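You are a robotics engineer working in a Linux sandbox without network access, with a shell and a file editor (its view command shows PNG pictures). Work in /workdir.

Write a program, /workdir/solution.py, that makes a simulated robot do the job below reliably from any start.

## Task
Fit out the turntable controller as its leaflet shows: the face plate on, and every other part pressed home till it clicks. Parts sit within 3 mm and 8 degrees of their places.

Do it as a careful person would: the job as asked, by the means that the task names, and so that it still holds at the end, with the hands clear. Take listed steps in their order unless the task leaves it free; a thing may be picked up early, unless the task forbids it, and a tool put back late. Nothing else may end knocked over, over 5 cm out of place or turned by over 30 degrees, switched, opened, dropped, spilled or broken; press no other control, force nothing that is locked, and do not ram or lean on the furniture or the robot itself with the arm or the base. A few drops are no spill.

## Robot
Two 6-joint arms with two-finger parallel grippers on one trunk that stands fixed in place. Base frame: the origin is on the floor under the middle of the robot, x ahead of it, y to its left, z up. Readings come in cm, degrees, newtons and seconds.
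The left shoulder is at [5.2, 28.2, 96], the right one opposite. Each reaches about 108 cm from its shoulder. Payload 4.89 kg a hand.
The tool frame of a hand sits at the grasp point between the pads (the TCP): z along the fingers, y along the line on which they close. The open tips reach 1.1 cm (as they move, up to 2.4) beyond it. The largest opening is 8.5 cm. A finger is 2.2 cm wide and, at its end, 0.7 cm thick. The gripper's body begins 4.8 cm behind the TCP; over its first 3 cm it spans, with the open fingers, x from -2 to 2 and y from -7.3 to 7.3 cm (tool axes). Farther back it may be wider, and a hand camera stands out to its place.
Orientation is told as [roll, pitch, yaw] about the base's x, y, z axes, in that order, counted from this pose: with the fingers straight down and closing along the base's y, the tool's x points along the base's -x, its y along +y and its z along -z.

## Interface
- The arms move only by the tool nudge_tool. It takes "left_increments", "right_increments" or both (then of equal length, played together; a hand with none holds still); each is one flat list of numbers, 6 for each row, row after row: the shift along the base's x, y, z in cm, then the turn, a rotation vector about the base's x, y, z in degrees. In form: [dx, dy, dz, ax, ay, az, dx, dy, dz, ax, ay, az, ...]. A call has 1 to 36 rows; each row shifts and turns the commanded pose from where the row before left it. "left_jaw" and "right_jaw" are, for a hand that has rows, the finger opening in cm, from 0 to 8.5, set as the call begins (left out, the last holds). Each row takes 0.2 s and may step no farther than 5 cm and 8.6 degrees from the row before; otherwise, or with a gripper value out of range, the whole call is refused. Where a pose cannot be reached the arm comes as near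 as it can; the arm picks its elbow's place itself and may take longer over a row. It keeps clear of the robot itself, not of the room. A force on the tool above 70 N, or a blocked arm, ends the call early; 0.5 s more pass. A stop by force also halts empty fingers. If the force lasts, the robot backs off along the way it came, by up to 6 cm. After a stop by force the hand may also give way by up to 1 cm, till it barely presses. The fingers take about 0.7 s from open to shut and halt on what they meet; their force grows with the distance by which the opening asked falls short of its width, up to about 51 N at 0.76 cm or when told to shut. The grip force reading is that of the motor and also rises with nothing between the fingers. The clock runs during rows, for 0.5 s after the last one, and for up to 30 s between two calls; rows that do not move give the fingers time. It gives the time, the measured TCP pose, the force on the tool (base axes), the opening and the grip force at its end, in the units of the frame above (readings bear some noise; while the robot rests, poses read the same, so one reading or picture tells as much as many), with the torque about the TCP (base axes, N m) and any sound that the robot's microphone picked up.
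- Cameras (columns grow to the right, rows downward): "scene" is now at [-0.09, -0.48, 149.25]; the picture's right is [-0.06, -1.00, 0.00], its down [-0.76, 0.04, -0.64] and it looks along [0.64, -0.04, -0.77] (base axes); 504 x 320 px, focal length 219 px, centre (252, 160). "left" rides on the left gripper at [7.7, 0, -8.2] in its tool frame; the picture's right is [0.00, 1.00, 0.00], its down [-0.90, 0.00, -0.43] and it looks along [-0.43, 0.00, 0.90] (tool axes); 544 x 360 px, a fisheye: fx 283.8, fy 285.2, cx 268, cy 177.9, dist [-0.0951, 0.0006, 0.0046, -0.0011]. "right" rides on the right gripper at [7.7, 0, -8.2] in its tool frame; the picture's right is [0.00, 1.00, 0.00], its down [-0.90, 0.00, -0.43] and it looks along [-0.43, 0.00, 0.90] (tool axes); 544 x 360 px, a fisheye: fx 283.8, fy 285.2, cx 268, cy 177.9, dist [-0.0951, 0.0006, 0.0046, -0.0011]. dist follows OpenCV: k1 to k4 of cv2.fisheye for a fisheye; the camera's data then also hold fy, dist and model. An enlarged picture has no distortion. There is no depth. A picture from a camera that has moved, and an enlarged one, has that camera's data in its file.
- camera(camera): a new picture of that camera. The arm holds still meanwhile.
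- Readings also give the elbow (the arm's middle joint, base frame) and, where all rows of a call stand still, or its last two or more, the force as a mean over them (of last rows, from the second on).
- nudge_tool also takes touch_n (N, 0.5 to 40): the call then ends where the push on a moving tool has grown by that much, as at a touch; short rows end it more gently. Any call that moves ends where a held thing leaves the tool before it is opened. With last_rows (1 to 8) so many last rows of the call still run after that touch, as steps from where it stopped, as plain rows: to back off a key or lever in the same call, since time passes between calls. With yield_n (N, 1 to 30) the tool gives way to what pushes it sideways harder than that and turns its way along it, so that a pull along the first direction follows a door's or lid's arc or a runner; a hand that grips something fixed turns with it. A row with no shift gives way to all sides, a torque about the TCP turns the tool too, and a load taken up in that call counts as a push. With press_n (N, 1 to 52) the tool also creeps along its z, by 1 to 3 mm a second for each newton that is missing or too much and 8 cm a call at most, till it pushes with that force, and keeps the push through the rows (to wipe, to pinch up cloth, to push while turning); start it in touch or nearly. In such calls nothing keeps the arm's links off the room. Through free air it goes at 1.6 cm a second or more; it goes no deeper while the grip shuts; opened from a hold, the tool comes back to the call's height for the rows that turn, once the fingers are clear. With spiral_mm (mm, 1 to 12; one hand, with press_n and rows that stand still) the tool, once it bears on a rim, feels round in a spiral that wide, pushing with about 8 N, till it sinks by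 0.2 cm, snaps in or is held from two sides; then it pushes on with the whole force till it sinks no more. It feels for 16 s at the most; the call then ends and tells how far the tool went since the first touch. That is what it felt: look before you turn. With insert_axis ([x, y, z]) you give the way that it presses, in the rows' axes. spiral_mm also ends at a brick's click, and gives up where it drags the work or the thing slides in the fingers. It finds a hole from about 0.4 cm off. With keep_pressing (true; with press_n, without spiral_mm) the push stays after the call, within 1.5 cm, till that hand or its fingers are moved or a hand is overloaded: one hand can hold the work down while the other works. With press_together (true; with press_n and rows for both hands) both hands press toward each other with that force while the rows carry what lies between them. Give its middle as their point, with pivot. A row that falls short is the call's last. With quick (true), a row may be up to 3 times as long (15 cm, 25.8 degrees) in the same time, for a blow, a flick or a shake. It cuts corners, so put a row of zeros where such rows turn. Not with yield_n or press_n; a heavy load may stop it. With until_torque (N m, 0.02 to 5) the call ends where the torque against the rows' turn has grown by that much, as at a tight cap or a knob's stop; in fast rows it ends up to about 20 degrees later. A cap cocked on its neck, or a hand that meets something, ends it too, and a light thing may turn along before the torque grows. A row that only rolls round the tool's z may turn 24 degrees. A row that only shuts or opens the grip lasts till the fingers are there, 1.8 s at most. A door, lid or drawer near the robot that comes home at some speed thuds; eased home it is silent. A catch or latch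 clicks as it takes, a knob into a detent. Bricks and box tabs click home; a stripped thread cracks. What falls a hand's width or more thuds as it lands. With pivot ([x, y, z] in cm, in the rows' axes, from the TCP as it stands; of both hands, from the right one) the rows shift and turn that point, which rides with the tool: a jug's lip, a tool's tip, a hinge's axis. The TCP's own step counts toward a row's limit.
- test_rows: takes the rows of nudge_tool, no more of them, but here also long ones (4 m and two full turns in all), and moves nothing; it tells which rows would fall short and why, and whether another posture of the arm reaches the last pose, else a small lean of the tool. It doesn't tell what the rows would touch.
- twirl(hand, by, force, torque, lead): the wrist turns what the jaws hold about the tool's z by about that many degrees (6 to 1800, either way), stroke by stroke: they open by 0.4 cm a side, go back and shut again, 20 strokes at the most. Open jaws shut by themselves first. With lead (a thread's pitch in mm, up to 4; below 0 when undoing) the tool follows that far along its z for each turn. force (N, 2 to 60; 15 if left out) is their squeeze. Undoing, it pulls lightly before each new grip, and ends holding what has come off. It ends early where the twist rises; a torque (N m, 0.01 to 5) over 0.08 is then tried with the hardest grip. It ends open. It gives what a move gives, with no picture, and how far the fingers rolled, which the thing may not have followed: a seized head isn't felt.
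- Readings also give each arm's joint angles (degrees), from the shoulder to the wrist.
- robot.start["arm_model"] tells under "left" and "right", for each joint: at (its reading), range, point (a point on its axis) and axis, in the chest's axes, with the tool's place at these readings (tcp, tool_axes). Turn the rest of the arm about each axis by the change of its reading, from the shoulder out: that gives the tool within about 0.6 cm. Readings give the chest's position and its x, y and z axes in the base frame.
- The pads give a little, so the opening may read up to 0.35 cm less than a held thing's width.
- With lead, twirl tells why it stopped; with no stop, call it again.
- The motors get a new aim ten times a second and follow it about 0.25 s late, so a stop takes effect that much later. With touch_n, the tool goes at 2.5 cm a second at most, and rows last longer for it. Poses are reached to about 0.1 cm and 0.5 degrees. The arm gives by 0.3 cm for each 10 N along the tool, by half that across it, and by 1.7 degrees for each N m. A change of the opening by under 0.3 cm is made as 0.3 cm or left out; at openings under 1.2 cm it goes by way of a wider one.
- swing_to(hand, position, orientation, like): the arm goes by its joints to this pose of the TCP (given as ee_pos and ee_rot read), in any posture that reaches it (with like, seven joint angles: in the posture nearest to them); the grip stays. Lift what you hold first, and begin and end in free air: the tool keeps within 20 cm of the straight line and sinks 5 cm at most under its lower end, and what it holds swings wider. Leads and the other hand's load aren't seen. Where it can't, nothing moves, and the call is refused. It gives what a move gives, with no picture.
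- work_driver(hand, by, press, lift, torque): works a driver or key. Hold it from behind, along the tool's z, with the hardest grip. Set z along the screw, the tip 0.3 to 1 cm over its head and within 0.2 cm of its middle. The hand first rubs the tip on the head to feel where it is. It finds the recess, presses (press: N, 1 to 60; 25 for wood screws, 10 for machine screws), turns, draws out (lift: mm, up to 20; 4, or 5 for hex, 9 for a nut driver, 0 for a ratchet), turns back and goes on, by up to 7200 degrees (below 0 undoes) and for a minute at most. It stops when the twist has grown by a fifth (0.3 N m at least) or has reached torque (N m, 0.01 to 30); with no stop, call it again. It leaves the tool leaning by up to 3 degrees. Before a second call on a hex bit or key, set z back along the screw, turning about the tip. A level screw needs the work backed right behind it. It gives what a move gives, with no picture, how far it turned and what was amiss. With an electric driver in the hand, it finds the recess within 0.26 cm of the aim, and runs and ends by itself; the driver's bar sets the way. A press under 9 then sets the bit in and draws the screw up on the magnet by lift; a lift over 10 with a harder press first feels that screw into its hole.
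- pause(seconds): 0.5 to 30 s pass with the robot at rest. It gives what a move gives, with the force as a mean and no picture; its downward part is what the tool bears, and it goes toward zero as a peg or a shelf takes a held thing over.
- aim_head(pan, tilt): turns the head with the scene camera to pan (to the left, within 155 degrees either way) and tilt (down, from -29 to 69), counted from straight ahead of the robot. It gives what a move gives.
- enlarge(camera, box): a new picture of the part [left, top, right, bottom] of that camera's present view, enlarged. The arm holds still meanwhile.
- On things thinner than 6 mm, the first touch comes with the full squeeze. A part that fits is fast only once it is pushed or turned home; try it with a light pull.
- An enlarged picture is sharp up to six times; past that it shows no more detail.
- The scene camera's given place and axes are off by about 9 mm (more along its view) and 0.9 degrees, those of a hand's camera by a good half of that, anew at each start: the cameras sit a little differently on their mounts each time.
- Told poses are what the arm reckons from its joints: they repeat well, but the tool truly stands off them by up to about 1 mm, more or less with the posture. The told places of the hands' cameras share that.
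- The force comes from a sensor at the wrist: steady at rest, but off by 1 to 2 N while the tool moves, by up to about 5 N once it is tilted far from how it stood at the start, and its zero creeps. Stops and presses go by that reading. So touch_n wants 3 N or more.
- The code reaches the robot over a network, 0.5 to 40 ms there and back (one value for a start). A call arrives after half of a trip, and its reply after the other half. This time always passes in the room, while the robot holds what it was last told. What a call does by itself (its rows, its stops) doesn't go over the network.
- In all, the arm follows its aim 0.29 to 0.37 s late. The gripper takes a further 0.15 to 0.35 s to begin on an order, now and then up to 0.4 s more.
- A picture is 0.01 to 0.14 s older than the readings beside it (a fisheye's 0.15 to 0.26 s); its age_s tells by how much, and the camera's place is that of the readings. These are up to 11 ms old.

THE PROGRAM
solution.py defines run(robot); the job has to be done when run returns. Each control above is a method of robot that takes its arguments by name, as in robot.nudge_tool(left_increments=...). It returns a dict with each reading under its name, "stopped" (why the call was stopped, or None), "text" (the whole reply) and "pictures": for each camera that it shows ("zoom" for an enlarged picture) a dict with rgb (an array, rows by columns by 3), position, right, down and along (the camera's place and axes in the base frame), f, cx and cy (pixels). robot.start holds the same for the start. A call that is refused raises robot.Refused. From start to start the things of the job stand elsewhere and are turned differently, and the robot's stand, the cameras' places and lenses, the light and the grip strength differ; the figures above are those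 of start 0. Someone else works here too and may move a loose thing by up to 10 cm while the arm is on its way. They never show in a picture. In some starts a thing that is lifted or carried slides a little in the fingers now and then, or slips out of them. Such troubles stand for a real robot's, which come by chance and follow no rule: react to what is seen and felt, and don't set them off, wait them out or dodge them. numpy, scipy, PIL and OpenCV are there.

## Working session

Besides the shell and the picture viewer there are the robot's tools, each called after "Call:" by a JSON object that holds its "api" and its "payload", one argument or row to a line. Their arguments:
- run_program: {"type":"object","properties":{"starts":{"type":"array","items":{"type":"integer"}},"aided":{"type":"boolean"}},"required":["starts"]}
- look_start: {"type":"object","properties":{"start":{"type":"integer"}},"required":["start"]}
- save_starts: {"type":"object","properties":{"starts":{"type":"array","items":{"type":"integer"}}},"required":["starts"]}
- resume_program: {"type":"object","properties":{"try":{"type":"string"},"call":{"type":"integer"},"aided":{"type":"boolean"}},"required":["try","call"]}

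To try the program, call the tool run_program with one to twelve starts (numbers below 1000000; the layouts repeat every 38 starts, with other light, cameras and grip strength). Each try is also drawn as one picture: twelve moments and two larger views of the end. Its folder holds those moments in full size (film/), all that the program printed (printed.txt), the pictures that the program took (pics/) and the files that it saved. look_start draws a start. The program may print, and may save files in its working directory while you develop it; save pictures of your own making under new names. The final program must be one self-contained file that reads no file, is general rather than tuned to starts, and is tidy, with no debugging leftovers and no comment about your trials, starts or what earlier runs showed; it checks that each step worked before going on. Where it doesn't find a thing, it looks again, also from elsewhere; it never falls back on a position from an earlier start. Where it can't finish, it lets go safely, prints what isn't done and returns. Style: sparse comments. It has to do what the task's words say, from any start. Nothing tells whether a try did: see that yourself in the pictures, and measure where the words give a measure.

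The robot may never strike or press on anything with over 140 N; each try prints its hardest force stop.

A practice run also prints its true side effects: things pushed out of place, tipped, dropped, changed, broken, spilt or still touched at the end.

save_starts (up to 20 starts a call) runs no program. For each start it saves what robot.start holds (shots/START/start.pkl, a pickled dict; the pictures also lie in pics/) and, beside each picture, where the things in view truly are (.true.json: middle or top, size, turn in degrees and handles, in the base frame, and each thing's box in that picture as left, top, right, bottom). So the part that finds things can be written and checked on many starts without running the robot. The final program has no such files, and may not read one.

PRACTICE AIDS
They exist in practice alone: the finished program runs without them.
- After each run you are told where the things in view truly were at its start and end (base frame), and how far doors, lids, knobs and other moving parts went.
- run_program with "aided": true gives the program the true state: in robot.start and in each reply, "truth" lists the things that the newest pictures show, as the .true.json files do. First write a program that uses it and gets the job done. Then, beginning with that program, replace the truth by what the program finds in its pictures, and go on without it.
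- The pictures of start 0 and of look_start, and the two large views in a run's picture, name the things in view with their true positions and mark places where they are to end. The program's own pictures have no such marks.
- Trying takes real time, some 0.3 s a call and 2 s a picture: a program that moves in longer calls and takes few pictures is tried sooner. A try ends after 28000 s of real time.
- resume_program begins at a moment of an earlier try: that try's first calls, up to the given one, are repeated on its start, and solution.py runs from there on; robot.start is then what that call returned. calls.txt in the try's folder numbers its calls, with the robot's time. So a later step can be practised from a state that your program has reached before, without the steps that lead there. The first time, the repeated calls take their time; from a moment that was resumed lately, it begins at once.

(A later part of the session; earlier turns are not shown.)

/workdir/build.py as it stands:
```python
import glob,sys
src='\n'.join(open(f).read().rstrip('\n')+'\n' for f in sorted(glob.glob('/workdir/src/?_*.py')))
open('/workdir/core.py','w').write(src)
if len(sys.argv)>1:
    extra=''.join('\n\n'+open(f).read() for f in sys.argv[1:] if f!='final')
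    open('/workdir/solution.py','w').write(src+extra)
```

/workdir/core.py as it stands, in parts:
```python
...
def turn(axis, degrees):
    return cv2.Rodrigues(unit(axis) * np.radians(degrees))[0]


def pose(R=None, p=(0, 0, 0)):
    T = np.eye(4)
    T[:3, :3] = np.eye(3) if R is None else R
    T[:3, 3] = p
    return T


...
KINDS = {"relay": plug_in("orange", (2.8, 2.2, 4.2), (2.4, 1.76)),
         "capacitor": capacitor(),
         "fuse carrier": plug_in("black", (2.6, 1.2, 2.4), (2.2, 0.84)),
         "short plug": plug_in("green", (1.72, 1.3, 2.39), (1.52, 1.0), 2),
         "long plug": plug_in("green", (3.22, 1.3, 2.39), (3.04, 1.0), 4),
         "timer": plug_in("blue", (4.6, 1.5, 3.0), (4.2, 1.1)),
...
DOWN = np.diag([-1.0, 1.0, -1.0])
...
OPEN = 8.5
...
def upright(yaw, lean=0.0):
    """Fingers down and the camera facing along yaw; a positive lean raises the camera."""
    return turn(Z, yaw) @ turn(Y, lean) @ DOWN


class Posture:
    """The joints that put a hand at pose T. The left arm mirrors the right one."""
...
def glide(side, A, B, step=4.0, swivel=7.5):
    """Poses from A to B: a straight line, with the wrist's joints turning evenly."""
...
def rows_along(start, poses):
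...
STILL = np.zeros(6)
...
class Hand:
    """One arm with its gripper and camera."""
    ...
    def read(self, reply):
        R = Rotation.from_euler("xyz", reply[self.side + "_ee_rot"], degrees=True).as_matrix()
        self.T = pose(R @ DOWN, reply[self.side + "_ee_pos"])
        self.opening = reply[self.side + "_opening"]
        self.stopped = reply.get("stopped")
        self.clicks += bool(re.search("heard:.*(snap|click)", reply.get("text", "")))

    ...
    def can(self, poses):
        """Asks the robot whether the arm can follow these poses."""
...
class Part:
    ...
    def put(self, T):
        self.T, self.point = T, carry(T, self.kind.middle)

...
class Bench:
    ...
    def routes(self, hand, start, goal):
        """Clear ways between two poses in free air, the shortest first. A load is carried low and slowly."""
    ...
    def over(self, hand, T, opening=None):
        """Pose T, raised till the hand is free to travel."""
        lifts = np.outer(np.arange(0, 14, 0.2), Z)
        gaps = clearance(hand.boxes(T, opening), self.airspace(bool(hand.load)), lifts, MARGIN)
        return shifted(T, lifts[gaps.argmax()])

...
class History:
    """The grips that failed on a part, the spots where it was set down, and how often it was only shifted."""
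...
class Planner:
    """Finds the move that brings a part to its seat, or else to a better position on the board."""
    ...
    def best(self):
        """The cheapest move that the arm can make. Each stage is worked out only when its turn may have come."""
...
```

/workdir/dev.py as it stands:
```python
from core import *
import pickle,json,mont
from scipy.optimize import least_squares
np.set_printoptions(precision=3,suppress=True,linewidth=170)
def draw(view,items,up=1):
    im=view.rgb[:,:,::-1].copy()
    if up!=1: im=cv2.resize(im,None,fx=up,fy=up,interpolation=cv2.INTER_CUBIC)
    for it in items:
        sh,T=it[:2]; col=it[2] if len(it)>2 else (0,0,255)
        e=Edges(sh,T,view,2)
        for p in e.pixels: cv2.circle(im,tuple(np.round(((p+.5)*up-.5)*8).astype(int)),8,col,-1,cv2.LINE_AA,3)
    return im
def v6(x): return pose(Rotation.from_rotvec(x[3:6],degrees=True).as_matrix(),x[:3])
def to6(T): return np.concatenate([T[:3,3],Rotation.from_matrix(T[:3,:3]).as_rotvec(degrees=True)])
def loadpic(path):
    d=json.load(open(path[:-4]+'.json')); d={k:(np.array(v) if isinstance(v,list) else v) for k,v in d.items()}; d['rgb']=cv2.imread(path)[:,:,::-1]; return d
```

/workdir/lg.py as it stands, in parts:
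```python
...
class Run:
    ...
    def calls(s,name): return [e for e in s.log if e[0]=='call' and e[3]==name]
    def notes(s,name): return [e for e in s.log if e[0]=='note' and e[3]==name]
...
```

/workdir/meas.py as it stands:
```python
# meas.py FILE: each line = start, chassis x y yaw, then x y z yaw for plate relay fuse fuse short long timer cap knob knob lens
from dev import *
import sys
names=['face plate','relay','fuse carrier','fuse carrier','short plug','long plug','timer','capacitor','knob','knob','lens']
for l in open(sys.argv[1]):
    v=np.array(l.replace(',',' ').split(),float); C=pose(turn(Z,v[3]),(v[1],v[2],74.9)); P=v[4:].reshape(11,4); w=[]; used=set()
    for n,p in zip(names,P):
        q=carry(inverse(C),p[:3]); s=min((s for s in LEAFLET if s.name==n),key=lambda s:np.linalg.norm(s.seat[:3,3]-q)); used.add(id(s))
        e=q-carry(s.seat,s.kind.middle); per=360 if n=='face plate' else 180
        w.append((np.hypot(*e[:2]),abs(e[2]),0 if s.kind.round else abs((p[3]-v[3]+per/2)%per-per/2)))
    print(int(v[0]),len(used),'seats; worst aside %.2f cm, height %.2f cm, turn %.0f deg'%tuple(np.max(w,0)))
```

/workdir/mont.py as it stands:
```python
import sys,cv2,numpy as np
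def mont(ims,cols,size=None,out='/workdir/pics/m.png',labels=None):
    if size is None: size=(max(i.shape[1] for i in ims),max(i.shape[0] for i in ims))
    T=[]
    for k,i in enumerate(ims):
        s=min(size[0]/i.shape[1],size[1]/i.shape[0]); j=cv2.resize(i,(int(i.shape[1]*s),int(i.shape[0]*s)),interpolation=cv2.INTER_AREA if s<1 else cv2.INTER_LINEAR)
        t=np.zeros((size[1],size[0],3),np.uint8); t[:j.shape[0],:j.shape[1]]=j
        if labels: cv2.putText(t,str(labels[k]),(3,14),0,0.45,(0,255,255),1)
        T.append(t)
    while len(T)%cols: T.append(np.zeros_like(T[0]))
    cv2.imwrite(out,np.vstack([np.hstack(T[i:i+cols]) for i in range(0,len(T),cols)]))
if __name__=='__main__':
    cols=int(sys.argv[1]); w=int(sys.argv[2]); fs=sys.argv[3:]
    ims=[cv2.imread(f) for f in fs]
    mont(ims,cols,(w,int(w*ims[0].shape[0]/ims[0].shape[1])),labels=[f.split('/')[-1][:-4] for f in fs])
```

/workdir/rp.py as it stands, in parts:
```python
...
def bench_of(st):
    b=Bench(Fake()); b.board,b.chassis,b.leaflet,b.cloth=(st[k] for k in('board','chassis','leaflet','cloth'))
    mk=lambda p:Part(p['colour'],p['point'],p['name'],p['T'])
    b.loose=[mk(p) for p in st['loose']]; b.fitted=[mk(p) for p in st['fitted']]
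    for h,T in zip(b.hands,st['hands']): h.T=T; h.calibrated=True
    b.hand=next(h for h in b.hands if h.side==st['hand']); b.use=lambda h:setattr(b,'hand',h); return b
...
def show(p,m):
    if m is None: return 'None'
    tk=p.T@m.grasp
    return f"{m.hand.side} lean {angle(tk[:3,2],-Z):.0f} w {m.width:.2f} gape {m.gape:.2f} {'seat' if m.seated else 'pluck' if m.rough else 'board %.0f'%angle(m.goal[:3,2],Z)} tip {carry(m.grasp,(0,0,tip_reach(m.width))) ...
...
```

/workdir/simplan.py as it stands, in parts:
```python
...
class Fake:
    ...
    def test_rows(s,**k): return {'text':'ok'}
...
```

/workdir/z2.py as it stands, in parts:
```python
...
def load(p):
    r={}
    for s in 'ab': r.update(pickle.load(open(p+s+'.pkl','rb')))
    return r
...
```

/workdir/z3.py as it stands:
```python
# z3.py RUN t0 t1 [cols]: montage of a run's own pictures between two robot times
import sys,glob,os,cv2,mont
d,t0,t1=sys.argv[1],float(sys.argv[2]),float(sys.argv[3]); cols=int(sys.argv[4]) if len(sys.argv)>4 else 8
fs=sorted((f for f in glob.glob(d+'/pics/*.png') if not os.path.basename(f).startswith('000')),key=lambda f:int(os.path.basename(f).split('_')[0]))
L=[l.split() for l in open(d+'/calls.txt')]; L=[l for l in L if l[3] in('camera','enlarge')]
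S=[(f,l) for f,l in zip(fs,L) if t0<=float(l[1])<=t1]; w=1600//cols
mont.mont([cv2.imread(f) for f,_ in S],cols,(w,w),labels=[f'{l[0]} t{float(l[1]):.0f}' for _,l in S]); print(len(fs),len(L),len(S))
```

```bash
cd /workdir && cat > e040.txt <<'E'
30400 72.0 -1.3 31  74.4 -5.2 79.0 31  63.3 -1.2 79.8 31  75.4 6.2 78.9 31  71.5 3.8 78.9 31  65.4 -4.8 78.9 -148  69.9 -2.1 78.9 -149  76.0 1.7 79.2 -149  67.3 1.2 79.7 -50  69.1 -8.4 80.7 -97  74.0 -5.4 80.7 -130  79.7 -2.0 80.6 -73
30441 75.3 5.1 -44  72.1 1.8 79.0 -44  73.2 13.6 79.8 135  83.4 3.7 79.0 135  80.1 6.9 78.9 136  70.3 10.6 78.9 135  74.0 7.0 78.9 -44  79.2 1.9 79.2 -45  76.7 10.3 79.7 -82  67.7 6.2 80.7 -130  71.8 2.1 80.7 121  76.5 -2.5 80.6 27
30481 74.4 -9.5 -46  71.0 -12.6 79.0 -46  72.6 -0.9 79.8 134  82.4 -11.2 78.9 134  79.3 -7.9 78.9 135  69.6 -3.9 78.9 134  73.2 -7.6 78.9 -47  78.1 -12.8 79.2 -46  75.9 -4.4 79.7 -98  70.8 -12.4 80.7 7  66.8 -8.1 80.7 47  75.3 -17.1 80.6 27
30523 76.3 2.5 -44  73.1 -0.9 79.0 -45  74.2 11.0 79.8 136  84.3 1.1 79.0 -43  81.1 4.2 78.9 135  71.3 8.0 78.9 136  75.0 4.3 78.9 135  80.1 -0.8 79.2 -44  77.6 7.6 79.7 -13  68.6 3.6 80.7 -100  72.8 -0.5 80.7 -33  77.5 -5.1 80.6 113
30563 72.9 -7.7 -45  69.6 -10.9 79.0 -45  70.8 0.7 79.8 -46  81.0 -9.2 78.9 136  77.7 -6.0 78.9 136  67.9 -2.3 78.9 -44  71.6 -5.9 78.9 -45  76.7 -11.0 79.2 135  74.2 -2.7 79.8 -97  69.4 -10.7 80.7 -162  65.2 -6.6 80.7 -45  74.1 -15.4 80.6 -85
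30605 77.2 -2.5 -77  72.6 -3.5 79.0 -77  80.0 5.7 79.8 103  82.1 -3.7 78.9 -76  83.2 -8.2 79.0 102  76.0 4.7 78.9 103  77.1 -0.3 78.9 -77  78.6 -7.4 79.3 -78  81.1 1.0 79.7 -149  72.6 -3.2 80.7 -96  71.3 2.5 80.7 -133  74.0 -9.6 80.6 -135
30645 65.1 0.0 -45  61.9 -3.3 79.0 -45  63.2 8.5 79.8 135  73.2 -1.6 78.9 134  69.9 1.7 78.9 -44  60.2 5.5 78.9 134  63.9 1.8 78.9 -45  68.9 -3.2 79.2 135  66.5 5.1 79.7 -109  61.6 -3.0 80.7 46  57.5 1.1 80.7 149  66.3 -7.6 80.6 166
30686 76.2 -14.0 -118  72.1 -11.7 79.0 -118  83.7 -9.7 79.8 -119  79.2 -18.1 78.9 -119  77.0 -22.2 78.9 -119  80.1 -7.7 78.9 61  77.6 -12.2 78.9 -118  74.2 -18.6 79.3 61  81.5 -13.9 79.6 -88  72.3 -11.5 80.7 123  75.1 -6.4 80.7 43  69.2 -17.3 80.6 142
30730 68.7 3.6 -45  65.4 0.2 79.0 -45  66.7 12.1 79.8 134  73.5 5.3 78.9 136  76.7 2.0 78.9 -45  63.7 9.1 78.9 135  67.4 5.4 78.9 135  72.5 0.3 79.3 -45  70.1 8.7 79.7 -41  61.0 4.7 80.7 46  65.1 0.6 80.7 -178  69.8 -4.1 80.6 -86
30770 65.1 6.1 -44  61.9 2.8 79.0 -44  63.0 14.5 79.8 135  73.2 4.6 78.9 136  69.9 7.9 78.9 136  60.0 11.6 78.9 -44  63.8 7.9 78.9 -44  68.9 2.9 79.2 136  66.4 11.2 79.6 157  57.4 7.1 80.7 -142  61.6 3.1 80.7 -135  66.3 -1.5 80.6 6
30812 44.8 -42.2 -91  40.1 -42.1 79.0 -91  49.5 -34.9 79.8 89  49.4 -44.5 78.9 89  49.3 -49.0 79.0 -91  45.3 -34.8 79.0 -91  45.2 -40.0 78.9 -91  45.1 -47.2 79.2 90  49.4 -39.7 79.6 105  40.2 -41.7 80.7 -13  40.3 -35.9 80.7 119  40.1 -48.3 80.6 47
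30854 66.8 -1.4 -45  63.5 -4.6 79.0 -45  64.9 7.2 79.8 135  74.8 -3.0 78.9 134  71.7 0.3 79.0 134  61.9 4.2 78.9 -46  65.6 0.5 78.9 -45  70.6 -4.6 79.2 135  68.3 3.7 79.7 -80  63.3 -4.3 80.7 0  59.2 -0.2 80.7 -102  67.9 -9.0 80.6 -38
E
python3 meas.py e040.txt; awk '{print $4,$5,$6,$7,$8,$9,$10,$11,$12}' runs/040_start30481/calls.txt | sort | uniq -c | sort -rn | head -20; grep -n -i -E "force|block" runs/040_start30481/calls.txt | head
```

```text
30400 11 seats; worst aside 0.15 cm, height 0.05 cm, turn 1 deg
30441 11 seats; worst aside 0.12 cm, height 0.10 cm, turn 1 deg
30481 11 seats; worst aside 0.14 cm, height 0.05 cm, turn 1 deg
30523 11 seats; worst aside 0.14 cm, height 0.10 cm, turn 1 deg
30563 11 seats; worst aside 0.15 cm, height 0.15 cm, turn 1 deg
30605 11 seats; worst aside 0.16 cm, height 0.10 cm, turn 1 deg
30645 11 seats; worst aside 0.08 cm, height 0.05 cm, turn 1 deg
30686 11 seats; worst aside 0.15 cm, height 0.10 cm, turn 1 deg
30730 11 seats; worst aside 0.15 cm, height 0.10 cm, turn 1 deg
30770 11 seats; worst aside 0.09 cm, height 0.05 cm, turn 1 deg
30812 11 seats; worst aside 0.10 cm, height 0.10 cm, turn 1 deg
30854 11 seats; worst aside 0.14 cm, height 0.10 cm, turn 1 deg
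    491 nudge_tool        
    165 test_rows        
    147 enlarge        
```

View /workdir/runs/040_start30481/film.png

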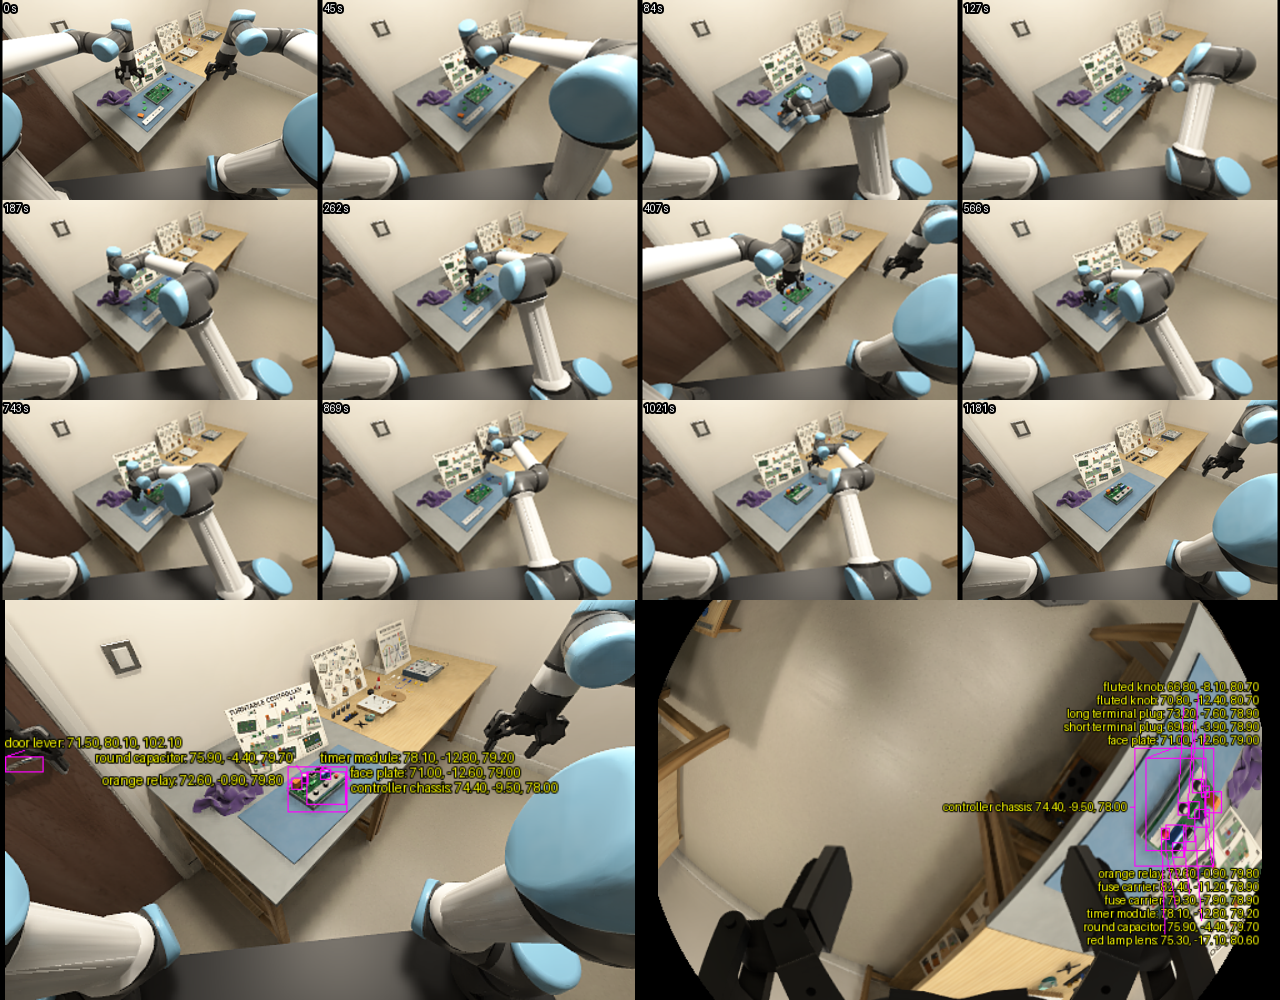

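```bash
cd /workdir && python3 build.py x_log.py x_job.py
```

```text
(no output)
```

Call:
{"api": "run_program", "payload": {
  "starts": [30481,30400,30563],
  "aided": true
}}

```text
start 30481: the program ran to its end; ended at 1045 s after 698 calls; force stops 0; side effects: none; picture: runs/041_start30481/film.png
truly, at the start (base frame, cm): controller chassis middle [74.2, -9.6, 78.0], turned -46.0 degrees; face plate middle [52.8, -3.8, 75.6], turned -46.0 degrees; orange relay middle [53.1, 5.3, 76.0], turned -23.0 degrees; fuse carrier middle [102.3, -19.2, 75.2], turned 137.0 degrees; fuse carrier middle [86.6, -34.9, 75.5], turned -62.0 degrees; short terminal plug middle [65.7, 2.8, 75.5], turned -10.0 degrees; long terminal plug middle [59.6, 2.4, 75.5], turned -26.0 degrees; timer module middle [92.9, -20.8, 75.6], turned -69.0 degrees; round capacitor middle [64.5, 15.6, 76.1], turned -168.0 degrees; fluted knob middle [80.7, -39.4, 75.7], turned -18.0 degrees; fluted knob middle [96.6, -25.3, 75.7], turned 32.0 degrees; red lamp lens middle [85.4, -29.8, 75.7], turned 29.0 degrees; purple cloth middle [73.5, 25.7, 75.6], its own corners [[66.0, 35.5, 74.1], [78.2, 30.0, 74.1], [73.7, 15.6, 74.1], [70.5, 16.3, 74.1]], 26% lying open; blue work board middle [72.8, -11.0, 74.4], turned -46.0 degrees
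truly, at the end (base frame, cm): controller chassis middle [74.3, -9.5, 78.0], turned -46.0 degrees; face plate middle [71.1, -12.7, 79.0], turned -46.0 degrees; orange relay middle [72.5, -1.0, 79.8], turned 134.0 degrees; fuse carrier middle [79.2, -8.0, 78.9], turned -47.0 degrees; fuse carrier middle [82.3, -11.3, 78.9], turned 134.0 degrees; short terminal plug middle [69.5, -3.9, 78.9], turned 133.0 degrees; long terminal plug middle [73.1, -7.7, 78.9], turned -46.0 degrees; timer module middle [78.1, -12.9, 79.2], turned -46.0 degrees; round capacitor middle [75.8, -4.5, 79.7], turned -98.0 degrees; fluted knob middle [70.7, -12.4, 80.7], turned 11.0 degrees; fluted knob middle [66.7, -8.2, 80.7], turned 41.0 degrees; red lamp lens middle [75.3, -17.2, 80.6], turned 43.0 degrees; door lever middle [71.5, 80.1, 102.1], turned to -0.0 degrees (shut 0.0, open 40.0)
truly, parts that move: door lever turns from 0 (shut) to 40 (open) degrees: -0 at the start, -0 to -0 on the way, -0 at the end
All parts are fitted.
calls 698 t 1044.6 cpu 39

start 30400: the program ran to its end; ended at 976 s after 677 calls; force stops 0; side effects: none; picture: runs/041_start30400/film.png
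truly, at the start (base frame, cm): controller chassis middle [71.8, -1.3, 78.0], turned 31.0 degrees; face plate middle [47.0, 1.8, 75.6], turned -45.0 degrees; orange relay middle [60.6, 16.9, 76.0], turned -80.0 degrees; fuse carrier middle [82.5, -22.9, 75.5], turned 15.0 degrees; fuse carrier middle [68.8, -25.3, 75.5], turned -143.0 degrees; short terminal plug middle [58.1, -10.5, 75.5], turned -25.0 degrees; long terminal plug middle [48.0, 15.0, 75.5], turned -125.0 degrees; timer module middle [78.9, -12.7, 75.6], turned -172.0 degrees; round capacitor middle [48.9, 8.6, 76.1], turned -30.0 degrees; fluted knob middle [74.2, -30.0, 75.7], turned -115.0 degrees; fluted knob middle [67.5, -20.1, 75.7], turned -134.0 degrees; purple cloth middle [66.5, 32.8, 75.6], its own corners [[59.0, 42.5, 74.1], [71.1, 37.0, 74.1], [66.6, 22.7, 74.1], [63.5, 23.4, 74.1]], 26% lying open; blue work board middle [67.2, -5.0, 74.4], turned -45.0 degrees
truly, at the end (base frame, cm): controller chassis middle [72.0, -1.3, 78.0], turned 31.0 degrees; face plate middle [74.4, -5.2, 79.0], turned 31.0 degrees; orange relay middle [63.3, -1.2, 79.8], turned 32.0 degrees; fuse carrier middle [75.4, 6.2, 78.9], turned 31.0 degrees; fuse carrier middle [71.5, 3.8, 78.9], turned 31.0 degrees; short terminal plug middle [65.4, -4.8, 78.9], turned 31.0 degrees; long terminal plug middle [69.9, -2.0, 78.9], turned -148.0 degrees; timer module middle [76.0, 1.7, 79.2], turned -149.0 degrees; round capacitor middle [67.4, 1.3, 79.7], turned 101.0 degrees; fluted knob middle [69.0, -8.4, 80.7], turned -103.0 degrees; fluted knob middle [74.0, -5.4, 80.7], turned -131.0 degrees; red lamp lens middle [79.6, -2.0, 80.6], turned -48.0 degrees; door lever middle [64.4, 87.2, 102.1], turned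 to -0.0 degrees (shut 0.0, open 40.0)
truly, parts that move: door lever turns from 0 (shut) to 40 (open) degrees: -0 at the start, -0 to -0 on the way, -0 at the end
All parts are fitted.
calls 677 t 976.3 cpu 40

start 30563: the program ran to its end; ended at 1014 s after 709 calls; force stops 0; side effects: none; picture: runs/041_start30563/film.png
truly, at the start (base frame, cm): controller chassis middle [72.8, -7.8, 78.0], turned -45.0 degrees; face plate middle [51.2, -2.6, 75.6], turned -45.0 degrees; orange relay middle [56.3, 12.7, 76.0], turned -62.0 degrees; fuse carrier middle [77.5, -31.6, 75.5], turned -54.0 degrees; fuse carrier middle [100.4, -15.5, 75.1], turned 50.0 degrees; short terminal plug middle [65.5, 13.3, 75.5], turned 49.0 degrees; long terminal plug middle [57.1, 5.3, 75.5], turned -30.0 degrees; timer module middle [67.3, -24.2, 75.6], turned 118.0 degrees; round capacitor middle [66.2, 4.9, 76.1], turned 18.0 degrees; fluted knob middle [87.8, -30.8, 75.7], turned -175.0 degrees; fluted knob middle [69.4, -30.1, 75.1], turned -39.0 degrees; red lamp lens middle [93.3, -7.8, 74.8], turned -80.0 degrees; purple cloth middle [70.0, 29.3, 75.6], its own corners [[62.5, 39.0, 74.1], [74.6, 33.5, 74.1], [70.2, 19.2, 74.1], [67.0, 19.8, 74.1]], 26% lying open; blue work board middle [71.4, -9.2, 74.4], turned -45.0 degrees
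truly, at the end (base frame, cm): controller chassis middle [72.9, -7.7, 78.0], turned -45.0 degrees; face plate middle [69.7, -11.0, 79.0], turned -45.0 degrees; orange relay middle [70.8, 0.7, 79.8], turned -45.0 degrees; fuse carrier middle [80.9, -9.3, 78.9], turned 135.0 degrees; fuse carrier middle [77.7, -6.0, 78.9], turned 135.0 degrees; short terminal plug middle [67.9, -2.3, 78.9], turned -45.0 degrees; long terminal plug middle [71.6, -5.9, 78.9], turned -45.0 degrees; timer module middle [76.7, -11.0, 79.2], turned 136.0 degrees; round capacitor middle [74.3, -2.6, 79.7], turned -104.0 degrees; fluted knob middle [69.3, -10.7, 80.7], turned -161.0 degrees; fluted knob middle [65.2, -6.6, 80.7], turned -41.0 degrees; red lamp lens middle [74.0, -15.4, 80.6], turned -116.0 degrees; door lever middle [67.9, 83.7, 102.1], turned to -0.0 degrees (shut 0.0, open 40.0)
truly, parts that move: door lever turns from 0 (shut) to 40 (open) degrees: -0 at the start, -0 to -0 on the way, -0 at the end
The lens was not gripped; looking for it again.
All parts are fitted.
calls 709 t 1014.4 cpu 42
```

```bash
cd /workdir && python3 - <<'E'
import glob,os,json
d='runs/040_start30481'
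fs=sorted((f for f in glob.glob(d+'/pics/*.png') if not os.path.basename(f).startswith('000')),key=lambda f:int(os.path.basename(f).split('_')[0]))
L=[l.split() for l in open(d+'/calls.txt')]
P=dict(zip([int(l[0]) for l in L if l[3] in('camera','enlarge')],fs))
print(json.load(open(fs[5][:-4]+'.json')).keys())
out='';last=0
for l in L:
    n,t=int(l[0]),float(l[1])
    if 230<t<520:
        if l[3]=='enlarge':
            j=json.load(open(P[n][:-4]+'.json')); p=j['position']
            out+=f" | {n} t{t:.0f} PIC [{p[0]:.0f},{p[1]:.0f},{p[2]:.0f}]\n"
        elif l[3]=='test_rows': out+=' T'
        else: out+=f' {t-last:.1f}'
    last=t
print(out)
E
ls runs/040_start30481/film
```

```text
dict_keys(['position', 'right', 'down', 'along', 'f', 'cx', 'cy', 'age_s'])
 3.0 | 167 t230 PIC [59,20,93]
 1.9 0.8 2.3 2.0 2.4 1.5 0.8 T 5.5 | 177 t248 PIC [78,3,94]
 0.9 2.8 | 180 t251 PIC [78,3,91]
 2.2 1.8 2.5 2.0 1.5 0.8 T 7.8 0.8 | 190 t271 PIC [72,-8,105]
 T 2.6 | 193 t274 PIC [89,-18,99]
 T 4.0 | 196 t278 PIC [65,-25,99]
 T 4.0 | 199 t282 PIC [102,-19,97]
 T 4.1 | 202 t286 PIC [94,-32,91]
 T T 7.0 | 206 t294 PIC [101,-20,97]
 1.9 1.0 2.2 2.1 2.4 1.2 0.9 T 5.6 | 216 t312 PIC [82,-23,87]
 0.9 1.6 2.6 2.1 1.4 T 1.3 T 3.8 | 226 t326 PIC [67,-21,89]
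 2.2 1.1 2.2 2.1 2.0 1.2 0.9 T 7.9 1.0 | 237 t347 PIC [59,14,90]
 0.9 1.6 3.5 2.1 1.4 T 1.2 T 3.6 0.9 1.6 0.7 1.5 1.9 0.8 T 2.2 5.0 T 6.3 | 258 t382 PIC [73,-12,105]
 T 3.3 | 261 t386 PIC [65,6,98]
 T 3.2 | 264 t389 PIC [57,-10,98]
 T 3.2 | 267 t392 PIC [65,-25,98]
 T 3.1 | 270 t395 PIC [74,-1,103]
 T 4.7 | 273 t400 PIC [59,14,97]
 T 4.2 | 276 t405 PIC [56,-1,91]
 T 2.6 | 279 t407 PIC [40,-6,113]
 T 2.2 | 282 t410 PIC [59,-0,113]
 T 2.2 | 285 t412 PIC [68,-10,113]
 T 2.3 | 288 t414 PIC [55,-22,113]
 T 3.9 | 291 t418 PIC [78,-18,115]
 T 2.3 | 294 t421 PIC [91,-6,115]
 T 5.6 T 5.6 | 299 t434 PIC [96,-24,97]
 T 2.6 | 302 t436 PIC [97,-41,91]
 T 1.8 | 305 t439 PIC [87,-40,97]
 T 3.9 | 308 t443 PIC [71,-35,91]
 T T 2.2 | 312 t446 PIC [76,-40,89]
 2.1 1.1 2.2 2.2 2.1 1.2 0.9 T 5.5 | 322 t463 PIC [72,-30,90]
 0.8 1.5 3.7 1.8 1.5 T 1.2 T 4.6 | 332 t478 PIC [64,-26,94]
 2.3 0.9 2.2 2.0 2.3 1.4 0.9 T 4.7 | 342 t495 PIC [74,-2,92]
 0.9 1.6 | 345 t498 PIC [74,-2,91]
 1.1 1.8 1.9 1.8 2.5 2.0 1.4 1.1 T 6.5 | 356 t518 PIC [72,-8,105]
 T
00_0s.png
01_45s.png
02_84s.png
03_127s.png
04_187s.png
05_262s.png
06_407s.png
07_566s.png
08_743s.png
09_869s.png
10_1021s.png
11_1181s.png
```

```bash
cd /workdir && awk '$1>=236 && $1<=259' runs/040_start30481/calls.txt | paste -sd'|' ; cat > solution.py <<'E'
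def run(robot):
    print(robot.start["text"][:1200])
    robot.camera(camera="scene")
    robot.camera(camera="right")
E
python3 z3.py runs/040_start30481 280 425 6
```

```text
236 346.6 s nudge_tool|237 346.6 s enlarge|238 347.5 s nudge_tool|239 349.1 s nudge_tool|240 352.6 s nudge_tool|241 354.7 s nudge_tool|242 356.1 s nudge_tool|243 356.3 s test_rows|244 357.5 s nudge_tool|245 357.6 s test_rows|246 361.2 s nudge_tool|247 362.1 s nudge_tool|248 363.7 s nudge_tool|249 364.4 s nudge_tool|250 365.9 s nudge_tool|251 367.8 s nudge_tool|252 368.6 s nudge_tool|253 368.7 s test_rows|254 370.9 s nudge_tool|255 375.9 s nudge_tool|256 375.9 s test_rows|257 382.2 s nudge_tool|258 382.2 s enlarge|259 382.2 s test_rows
147 147 19
```

Call:
{"api": "resume_program", "payload": {
  "try": "runs/040_start30481",
  "call": 246,
  "aided": true
}}

```text
start 30481: the program ran to its end; ended at 361 s after 2 calls; force stops 1, the hardest at 824 N; side effects: ctl fuse0 does not stay where it was left; picture: runs/042_start30481/film.png
truly, at the start (base frame, cm): controller chassis middle [74.2, -9.6, 78.0], turned -46.0 degrees; face plate middle [52.8, -3.8, 75.6], turned -46.0 degrees; orange relay middle [53.1, 5.3, 76.0], turned -23.0 degrees; fuse carrier middle [102.3, -19.2, 75.2], turned 137.0 degrees; fuse carrier middle [86.6, -34.9, 75.5], turned -62.0 degrees; short terminal plug middle [65.7, 2.8, 75.5], turned -10.0 degrees; long terminal plug middle [59.6, 2.4, 75.5], turned -26.0 degrees; timer module middle [92.9, -20.8, 75.6], turned -69.0 degrees; round capacitor middle [64.5, 15.6, 76.1], turned -168.0 degrees; fluted knob middle [80.7, -39.4, 75.7], turned -18.0 degrees; fluted knob middle [96.6, -25.3, 75.7], turned 32.0 degrees; red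 lamp lens middle [85.4, -29.8, 75.7], turned 29.0 degrees; purple cloth middle [73.5, 25.7, 75.6], its own corners [[66.0, 35.5, 74.1], [78.2, 30.0, 74.1], [73.7, 15.6, 74.1], [70.5, 16.3, 74.1]], 26% lying open; blue work board middle [72.8, -11.0, 74.4], turned -46.0 degrees
truly, at the end (base frame, cm): controller chassis middle [74.3, -9.5, 78.0], turned -46.0 degrees; face plate middle [52.9, -3.7, 75.6], turned -46.0 degrees; orange relay middle [72.5, -0.9, 79.8], turned 134.0 degrees; fuse carrier middle [86.6, -34.9, 75.5], turned -62.0 degrees; short terminal plug middle [65.8, 2.9, 75.5], turned -10.0 degrees; long terminal plug middle [59.6, 2.4, 75.5], turned -26.0 degrees; timer module middle [93.0, -20.8, 75.6], turned -69.0 degrees; round capacitor middle [75.8, -4.5, 79.7], turned -97.0 degrees; fluted knob middle [80.7, -39.3, 75.7], turned -18.0 degrees; fluted knob middle [96.6, -25.3, 75.7], turned 31.0 degrees; red lamp lens middle [85.4, -29.8, 75.7], turned 29.0 degrees; controller leaflet middle [101.6, 4.6, 87.3], turned -55.0 degrees; blue work board middle [72.9, -10.9, 74.4], turned -46.0 degrees; purple cloth middle [73.3, 26.2, 75.6], its own corners [[66.0, 35.7, 74.1], [78.2, 30.1, 74.1], [73.0, 15.8, 74.1], [68.7, 19.5, 74.4]], 26% lying open; door lever middle [71.5, 80.1, 102.1], turned to -0.0 degrees (shut 0.0, open 40.0)
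truly, parts that move: door lever turns from 0 (shut) to 40 (open) degrees: -0 at the start, -0 to -0 on the way, -0 at the end
t: 361.2
left_ee_pos: [45.08, 52.87, 113.21]
left_ee_rot: [-0.3, 0.8, 15.0]
left_wrist_force: [3.3, 4.5, -6.7]
left_ft_torque: [-0.45, 0.36, -0.01]
left_opening: 8.52
left_gripper_force: 0.1
left_joint angles: [-34.6, -15.2, 0.0, 104.0, 88.2, 90.1, -19.6]
left_elbow: [-2.7, 35.09, 136.99]
right_ee_pos: [84.28, 7.28, 90.44]
right_ee_rot: [-78.0, 48.8, 53.3]
right_wrist_force: [391.2, 154.4, 92.7]
right_ft_torque: [7.78, -0.65, -26.6]
right_opening: 7.48
right_gripper_force: 0.2
right_joint angles: [38.7, 90.0, 0.0, 11.2, 136.6, 170.4, -84.9]
right_elbow: [38.79, -14.79, 96.0]
right joints allow a turn about the tool's z of: [120.0, -90.0]
the right forearm leant on something, up to 337 N
chest position: [0.27, 0.27, 96.0]
chest axes: [[1.0, 0.0008, -0.0024], [-0.0008, 1.0, -0.0024], [0.0024, 0.0024, 1.0]]
head pan, tilt: [-5.9, 47.2]
hardest press of base, trunk or arm so far: 317 N
stops so far: 1, the hardest at 824 N
stopped in row 1 (right hand): the force on the tool passed its limit at 824 N (the readings are from after the stop); the commanded pose is now the measured one
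```

Call:
{"api": "resume_program", "payload": {
  "try": "runs/040_start30481",
  "call": 244,
  "aided": true
}}

```text
start 30481: the program ran to its end; ended at 358 s after 2 calls; force stops 0; side effects: none; picture: runs/043_start30481/film.png
truly, at the start (base frame, cm): controller chassis middle [74.2, -9.6, 78.0], turned -46.0 degrees; face plate middle [52.8, -3.8, 75.6], turned -46.0 degrees; orange relay middle [53.1, 5.3, 76.0], turned -23.0 degrees; fuse carrier middle [102.3, -19.2, 75.2], turned 137.0 degrees; fuse carrier middle [86.6, -34.9, 75.5], turned -62.0 degrees; short terminal plug middle [65.7, 2.8, 75.5], turned -10.0 degrees; long terminal plug middle [59.6, 2.4, 75.5], turned -26.0 degrees; timer module middle [92.9, -20.8, 75.6], turned -69.0 degrees; round capacitor middle [64.5, 15.6, 76.1], turned -168.0 degrees; fluted knob middle [80.7, -39.4, 75.7], turned -18.0 degrees; fluted knob middle [96.6, -25.3, 75.7], turned 32.0 degrees; red lamp lens middle [85.4, -29.8, 75.7], turned 29.0 degrees; purple cloth middle [73.5, 25.7, 75.6], its own corners [[66.0, 35.5, 74.1], [78.2, 30.0, 74.1], [73.7, 15.6, 74.1], [70.5, 16.3, 74.1]], 26% lying open; blue work board middle [72.8, -11.0, 74.4], turned -46.0 degrees
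truly, at the end (base frame, cm): controller chassis middle [74.3, -9.6, 78.0], turned -46.0 degrees; face plate middle [52.8, -3.8, 75.6], turned -46.0 degrees; orange relay middle [72.4, -1.0, 79.8], turned 134.0 degrees; fuse carrier middle [63.4, 11.9, 76.2], turned 150.0 degrees; fuse carrier middle [86.6, -34.9, 75.5], turned -62.0 degrees; short terminal plug middle [65.7, 2.8, 75.5], turned -10.0 degrees; long terminal plug middle [59.6, 2.4, 75.5], turned -26.0 degrees; timer module middle [92.9, -20.8, 75.6], turned -69.0 degrees; round capacitor middle [75.8, -4.5, 79.7], turned -97.0 degrees; fluted knob middle [80.7, -39.4, 75.7], turned -18.0 degrees; fluted knob middle [96.6, -25.3, 75.7], turned 32.0 degrees; red lamp lens middle [85.4, -29.8, 75.7], turned 29.0 degrees; purple cloth middle [73.5, 25.7, 75.6], its own corners [[66.0, 35.5, 74.1], [78.2, 30.0, 74.1], [73.7, 15.6, 74.1], [70.5, 16.3, 74.1]], 26% lying open; blue work board middle [72.8, -11.0, 74.4], turned -46.0 degrees; controller leaflet middle [100.0, 1.1, 87.3], turned -44.0 degrees; door lever middle [71.5, 80.1, 102.1], turned to -0.0 degrees (shut 0.0, open 40.0)
truly, parts that move: door lever turns from 0 (shut) to 40 (open) degrees: -0 at the start, -0 to -0 on the way, -0 at the end
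t: 357.5
left_ee_pos: [44.62, 52.31, 113.96]
left_ee_rot: [0.0, -0.1, 14.8]
left_wrist_force: [0.3, 0.3, 0.0]
left_ft_torque: [-0.04, 0.04, 0.01]
left_opening: 8.52
left_gripper_force: 0.1
left_joint angles: [-34.5, -15.8, 0.0, 103.9, 88.2, 90.0, -19.7]
left_elbow: [-3.1, 34.89, 136.89]
right_ee_pos: [61.76, 12.75, 86.21]
right_ee_rot: [0.2, 63.3, 152.4]
right_wrist_force: [1.0, -1.9, 0.9]
right_ft_torque: [0.1, 0.15, 0.14]
right_opening: 2.8
right_gripper_force: 0.2
right_joint angles: [50.2, 55.9, 0.0, 76.7, 155.0, 150.9, -115.4]
right_elbow: [27.99, -14.49, 119.9]
right joints allow a turn about the tool's z of: [290.0, -60.0]
chest position: [-0.01, 0.0, 96.0]
chest axes: [[1.0, 0.0, 0.0], [0.0, 1.0, 0.0], [0.0, 0.0, 1.0]]
head pan, tilt: [-6.0, 47.3]
```

```bash
cd /workdir && python3 - <<'E'
import mont,cv2,glob
fs=sorted(glob.glob('runs/042_start30481/pics/*scene.png'))[-1:]+sorted(glob.glob('runs/043_start30481/pics/*scene.png'))[-1:]
print(fs)
mont.mont([cv2.imread(f) for f in fs],2,(760,483))
E
```

```text
['runs/042_start30481/pics/283_scene.png', 'runs/043_start30481/pics/281_scene.png']
```

View /workdir/pics/m.png

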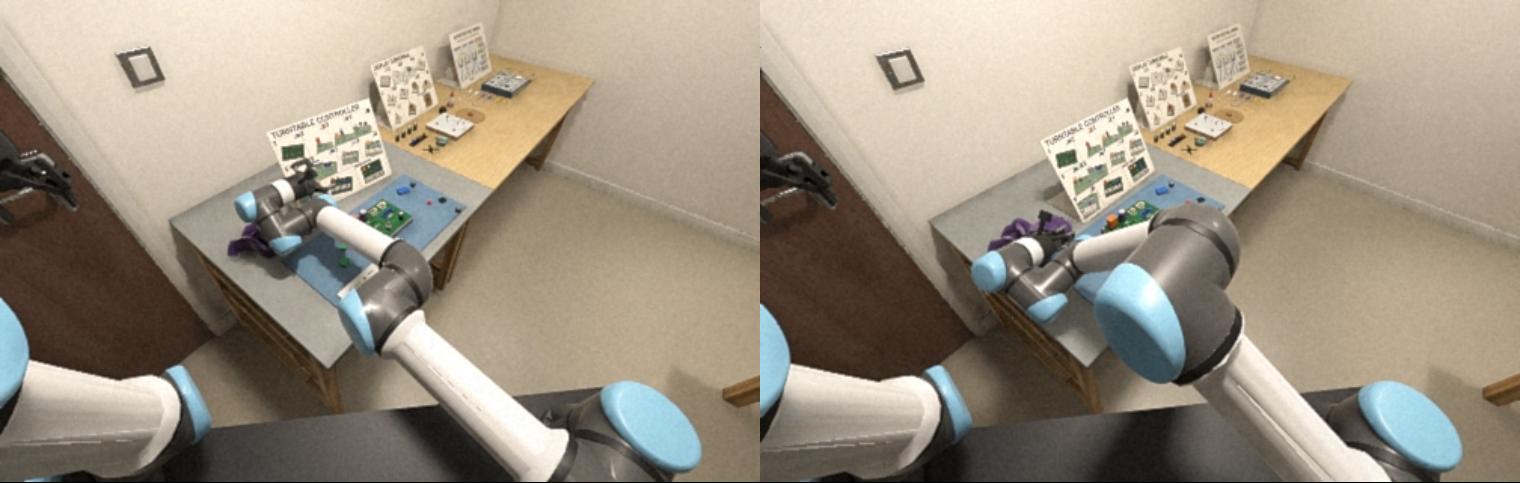

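```bash
cd /workdir && cat > x_probe.py <<'E'
def run(robot):
    r = robot.nudge_tool(right_increments=[0] * 6)
    h = Hand.__new__(Hand); h.robot, h.side, h.clicks, h.load = robot, "right", 0, None; h.read(r)
    print(Posture("right", h.T).wrist.round(1))
    def test(rows): return robot.test_rows(right_increments=np.ravel(rows).tolist())["text"].replace("\n", " / ")[:330]
    for yaw in (-30, 60, 150, 240):
        G = pose(upright(yaw), (63.4, 11.9, 86.0))
        if not Posture("right", G).ok: print(yaw, "not ok"); continue
        rows = rows_along(h.T, glide("right", h.T, G))
        print(yaw, len(rows), rows[0].round(1), Posture("right", G).wrist.round(0), test(rows))
    for k in range(6):
        for s in (-1, 1):
            row = np.zeros(6); row[k] = s * (4 if k < 3 else 8)
            print(row, test([row]))
E
python3 build.py x_probe.py
```

```text
(no output)
```

Call:
{"api": "resume_program", "payload": {
  "try": "runs/040_start30481",
  "call": 244,
  "aided": true
}}

```text
start 30481: the program crashed; ended at 358 s after 5 calls; force stops 0; side effects: none; picture: runs/044_start30481/film.png
truly, at the start (base frame, cm): controller chassis middle [74.2, -9.6, 78.0], turned -46.0 degrees; face plate middle [52.8, -3.8, 75.6], turned -46.0 degrees; orange relay middle [53.1, 5.3, 76.0], turned -23.0 degrees; fuse carrier middle [102.3, -19.2, 75.2], turned 137.0 degrees; fuse carrier middle [86.6, -34.9, 75.5], turned -62.0 degrees; short terminal plug middle [65.7, 2.8, 75.5], turned -10.0 degrees; long terminal plug middle [59.6, 2.4, 75.5], turned -26.0 degrees; timer module middle [92.9, -20.8, 75.6], turned -69.0 degrees; round capacitor middle [64.5, 15.6, 76.1], turned -168.0 degrees; fluted knob middle [80.7, -39.4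, 75.7], turned -18.0 degrees; fluted knob middle [96.6, -25.3, 75.7], turned 32.0 degrees; red lamp lens middle [85.4, -29.8, 75.7], turned 29.0 degrees; purple cloth middle [73.5, 25.7, 75.6], its own corners [[66.0, 35.5, 74.1], [78.2, 30.0, 74.1], [73.7, 15.6, 74.1], [70.5, 16.3, 74.1]], 26% lying open; blue work board middle [72.8, -11.0, 74.4], turned -46.0 degrees
truly, at the end (base frame, cm): controller chassis middle [74.3, -9.6, 78.0], turned -46.0 degrees; face plate middle [52.8, -3.8, 75.6], turned -46.0 degrees; orange relay middle [72.4, -1.0, 79.8], turned 134.0 degrees; fuse carrier middle [63.4, 11.9, 76.2], turned 150.0 degrees; fuse carrier middle [86.6, -34.9, 75.5], turned -62.0 degrees; short terminal plug middle [65.7, 2.8, 75.5], turned -10.0 degrees; long terminal plug middle [59.6, 2.4, 75.5], turned -26.0 degrees; timer module middle [92.9, -20.8, 75.6], turned -69.0 degrees; round capacitor middle [75.8, -4.5, 79.7], turned -97.0 degrees; fluted knob middle [80.7, -39.4, 75.7], turned -18.0 degrees; fluted knob middle [96.6, -25.3, 75.7], turned 32.0 degrees; red lamp lens middle [85.4, -29.8, 75.7], turned 29.0 degrees; purple cloth middle [73.5, 25.7, 75.6], its own corners [[66.0, 35.5, 74.1], [78.2, 30.0, 74.1], [73.7, 15.6, 74.1], [70.5, 16.3, 74.1]], 26% lying open; blue work board middle [72.8, -11.0, 74.4], turned -46.0 degrees; controller leaflet middle [100.0, 1.1, 87.3], turned -44.0 degrees; door lever middle [71.5, 80.1, 102.1], turned to -0.0 degrees (shut 0.0, open 40.0)
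truly, parts that move: door lever turns from 0 (shut) to 40 (open) degrees: -0 at the start, -0 to -0 on the way, -0 at the end
[  22.3   60.9 -115.3]
-30 26 [ 0.1 -0.  -0.   6.1 -0.6 -2.8] [ 0. -0. 63.] every row is in reach
60 15 [ 0.1 -0.1 -0.   5.9  1.4 -2.1] [  0.  -0. -27.] every row is in reach
150 9 [ 0.2 -0.1 -0.   2.1  6.5  1.2] [   0.   -0. -117.] every row is in reach
Traceback (most recent call last):
  File "solution.py", line 2300, in run
    print(yaw, len(rows), rows[0].round(1), Posture("right", G).wrist.round(0), test(rows))
                                                                                ~~~~^^^^^^
  File "solution.py", line 2295, in test
    def test(rows): return robot.test_rows(right_increments=np.ravel(rows).tolist())["text"].replace("\n", " / ")[:330]
                           ~~~~~~~~~~~~~~~^^^^^^^^^^^^^^^^^^^^^^^^^^^^^^^^^^^^^^^^^^
Refused: increments must be a list of 6 to 216 entries
```

```bash
cd /workdir && cat > q1.py <<'E'
from rp import *
r=Run('runs/041_start30481')
e=next(e for e in r.notes('plan') if e[4]=='fuse carrier')
b=bench_of(e[8])
print([(p.name,p.point.round(0)) for p in b.loose if p.colour==KINDS['fuse carrier'].colour], e[5][:3,3])
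p=next(p for p in b.loose if p.name==e[4] and np.allclose(p.T,e[5]))
h=b.hands[0]; b.hand=h
h.T=pose(Rotation.from_euler('xyz',[0.2,63.3,152.4],degrees=True).as_matrix()@DOWN,[61.76,12.75,86.21]); h.opening=2.8
for yaw in (150,-30,152,148):
    p.put(pose(turn(Z,yaw),(63.4,11.9,74.9)))
    pl=Planner(b,p,e[9],History()); m=pl.best(); print(show(p,m))
    G=b.over(m.hand,p.T@m.grasp,OPEN)
    for k,poses in zip(range(2),b.routes(m.hand,h.T,G)):
        rows=rows_along(h.T,poses); print(len(poses),len(rows),rows[0].round(2),Posture('right',G).wrist.round(0),G[:3,3].round(1))
        if k==0 and yaw==150: np.save('q1.npy',np.array(rows))
E
python3 q1.py
```

```text
[('fuse carrier', array([102., -19.,  75.])), (None, array([ 97., -25.,  75.])), (None, array([ 80., -39.,  75.])), (None, array([ 86., -35.,  75.])), (None, array([31.,  3., 75.])), (None, array([80., 11., 75.])), (None, array([ 85., -13.,  75.])), (None, array([ 77., -21.,  75.]))] [101.628 -19.857  75.876]
right lean 0 w 1.20 gape 2.90 seat tip [0.   0.   1.33] y [0. 1. 0.] z [ 0.  0. -1.] goal [79.  -8.  77.6]
9 9 [ 0.18 -0.09 -0.1   2.1   6.47  1.24] [   0.   -0. -117.] [63.4 11.9 85.3]
11 11 [0. 0. 0. 0. 0. 0.] [   0.   -0. -117.] [63.4 11.9 85.3]
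right lean 0 w 1.20 gape 2.90 seat tip [-0.    0.    1.33] y [ 0. -1.  0.] z [ 0.  0. -1.] goal [79.  -8.  77.6]
9 9 [ 0.18 -0.09 -0.1   2.1   6.47  1.24] [   0.   -0. -117.] [63.4 11.9 85.3]
11 11 [0. 0. 0. 0. 0. 0.] [   0.   -0. -117.] [63.4 11.9 85.3]
right lean 0 w 1.20 gape 2.90 seat tip [0.   0.   1.33] y [0. 1. 0.] z [ 0.  0. -1.] goal [79.  -8.  77.6]
9 9 [ 0.18 -0.09 -0.1   1.93  6.56  1.35] [   0.   -0. -119.] [63.4 11.9 85.3]
11 11 [0. 0. 0. 0. 0. 0.] [   0.   -0. -119.] [63.4 11.9 85.3]
right lean 0 w 1.20 gape 2.90 seat tip [0.   0.   1.33] y [0. 1. 0.] z [ 0.  0. -1.] goal [79.  -8.  77.6]
9 9 [ 0.18 -0.09 -0.1   2.27  6.38  1.13] [   0.   -0. -115.] [63.4 11.9 85.3]
11 11 [0. 0. 0. 0. 0. 0.] [   0.   -0. -115.] [63.4 11.9 85.3]
```

```bash
cd /workdir && cat > x_probe.py <<'E'
def run(robot):
    h = Hand.__new__(Hand); h.robot, h.side, h.clicks, h.load = robot, "right", 0, None; h.read(robot.start)
    T0 = h.T
    def go(rows, **k):
        r = robot.nudge_tool(right_increments=np.ravel(rows).tolist(), **k); h.read(r)
        print("  t", r["t"], r["right_ee_pos"], r["right_joint angles"], r["stopped"])
        return not r["stopped"]
    for yaw in (150, 60, -30, 240):
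        G = pose(upright(yaw), (63.4, 11.9, 85.3))
        poses = glide("right", T0, G)
        print(yaw, len(poses), h.can(poses))
        if not go((rows_along(h.T, poses) + [STILL] * 3)[:36], right_jaw=8.5): break
        if not go((rows_along(h.T, glide("right", h.T, T0)) + [STILL] * 3)[:36], right_jaw=2.8): break
E
python3 build.py x_probe.py
```

```text
(no output)
```

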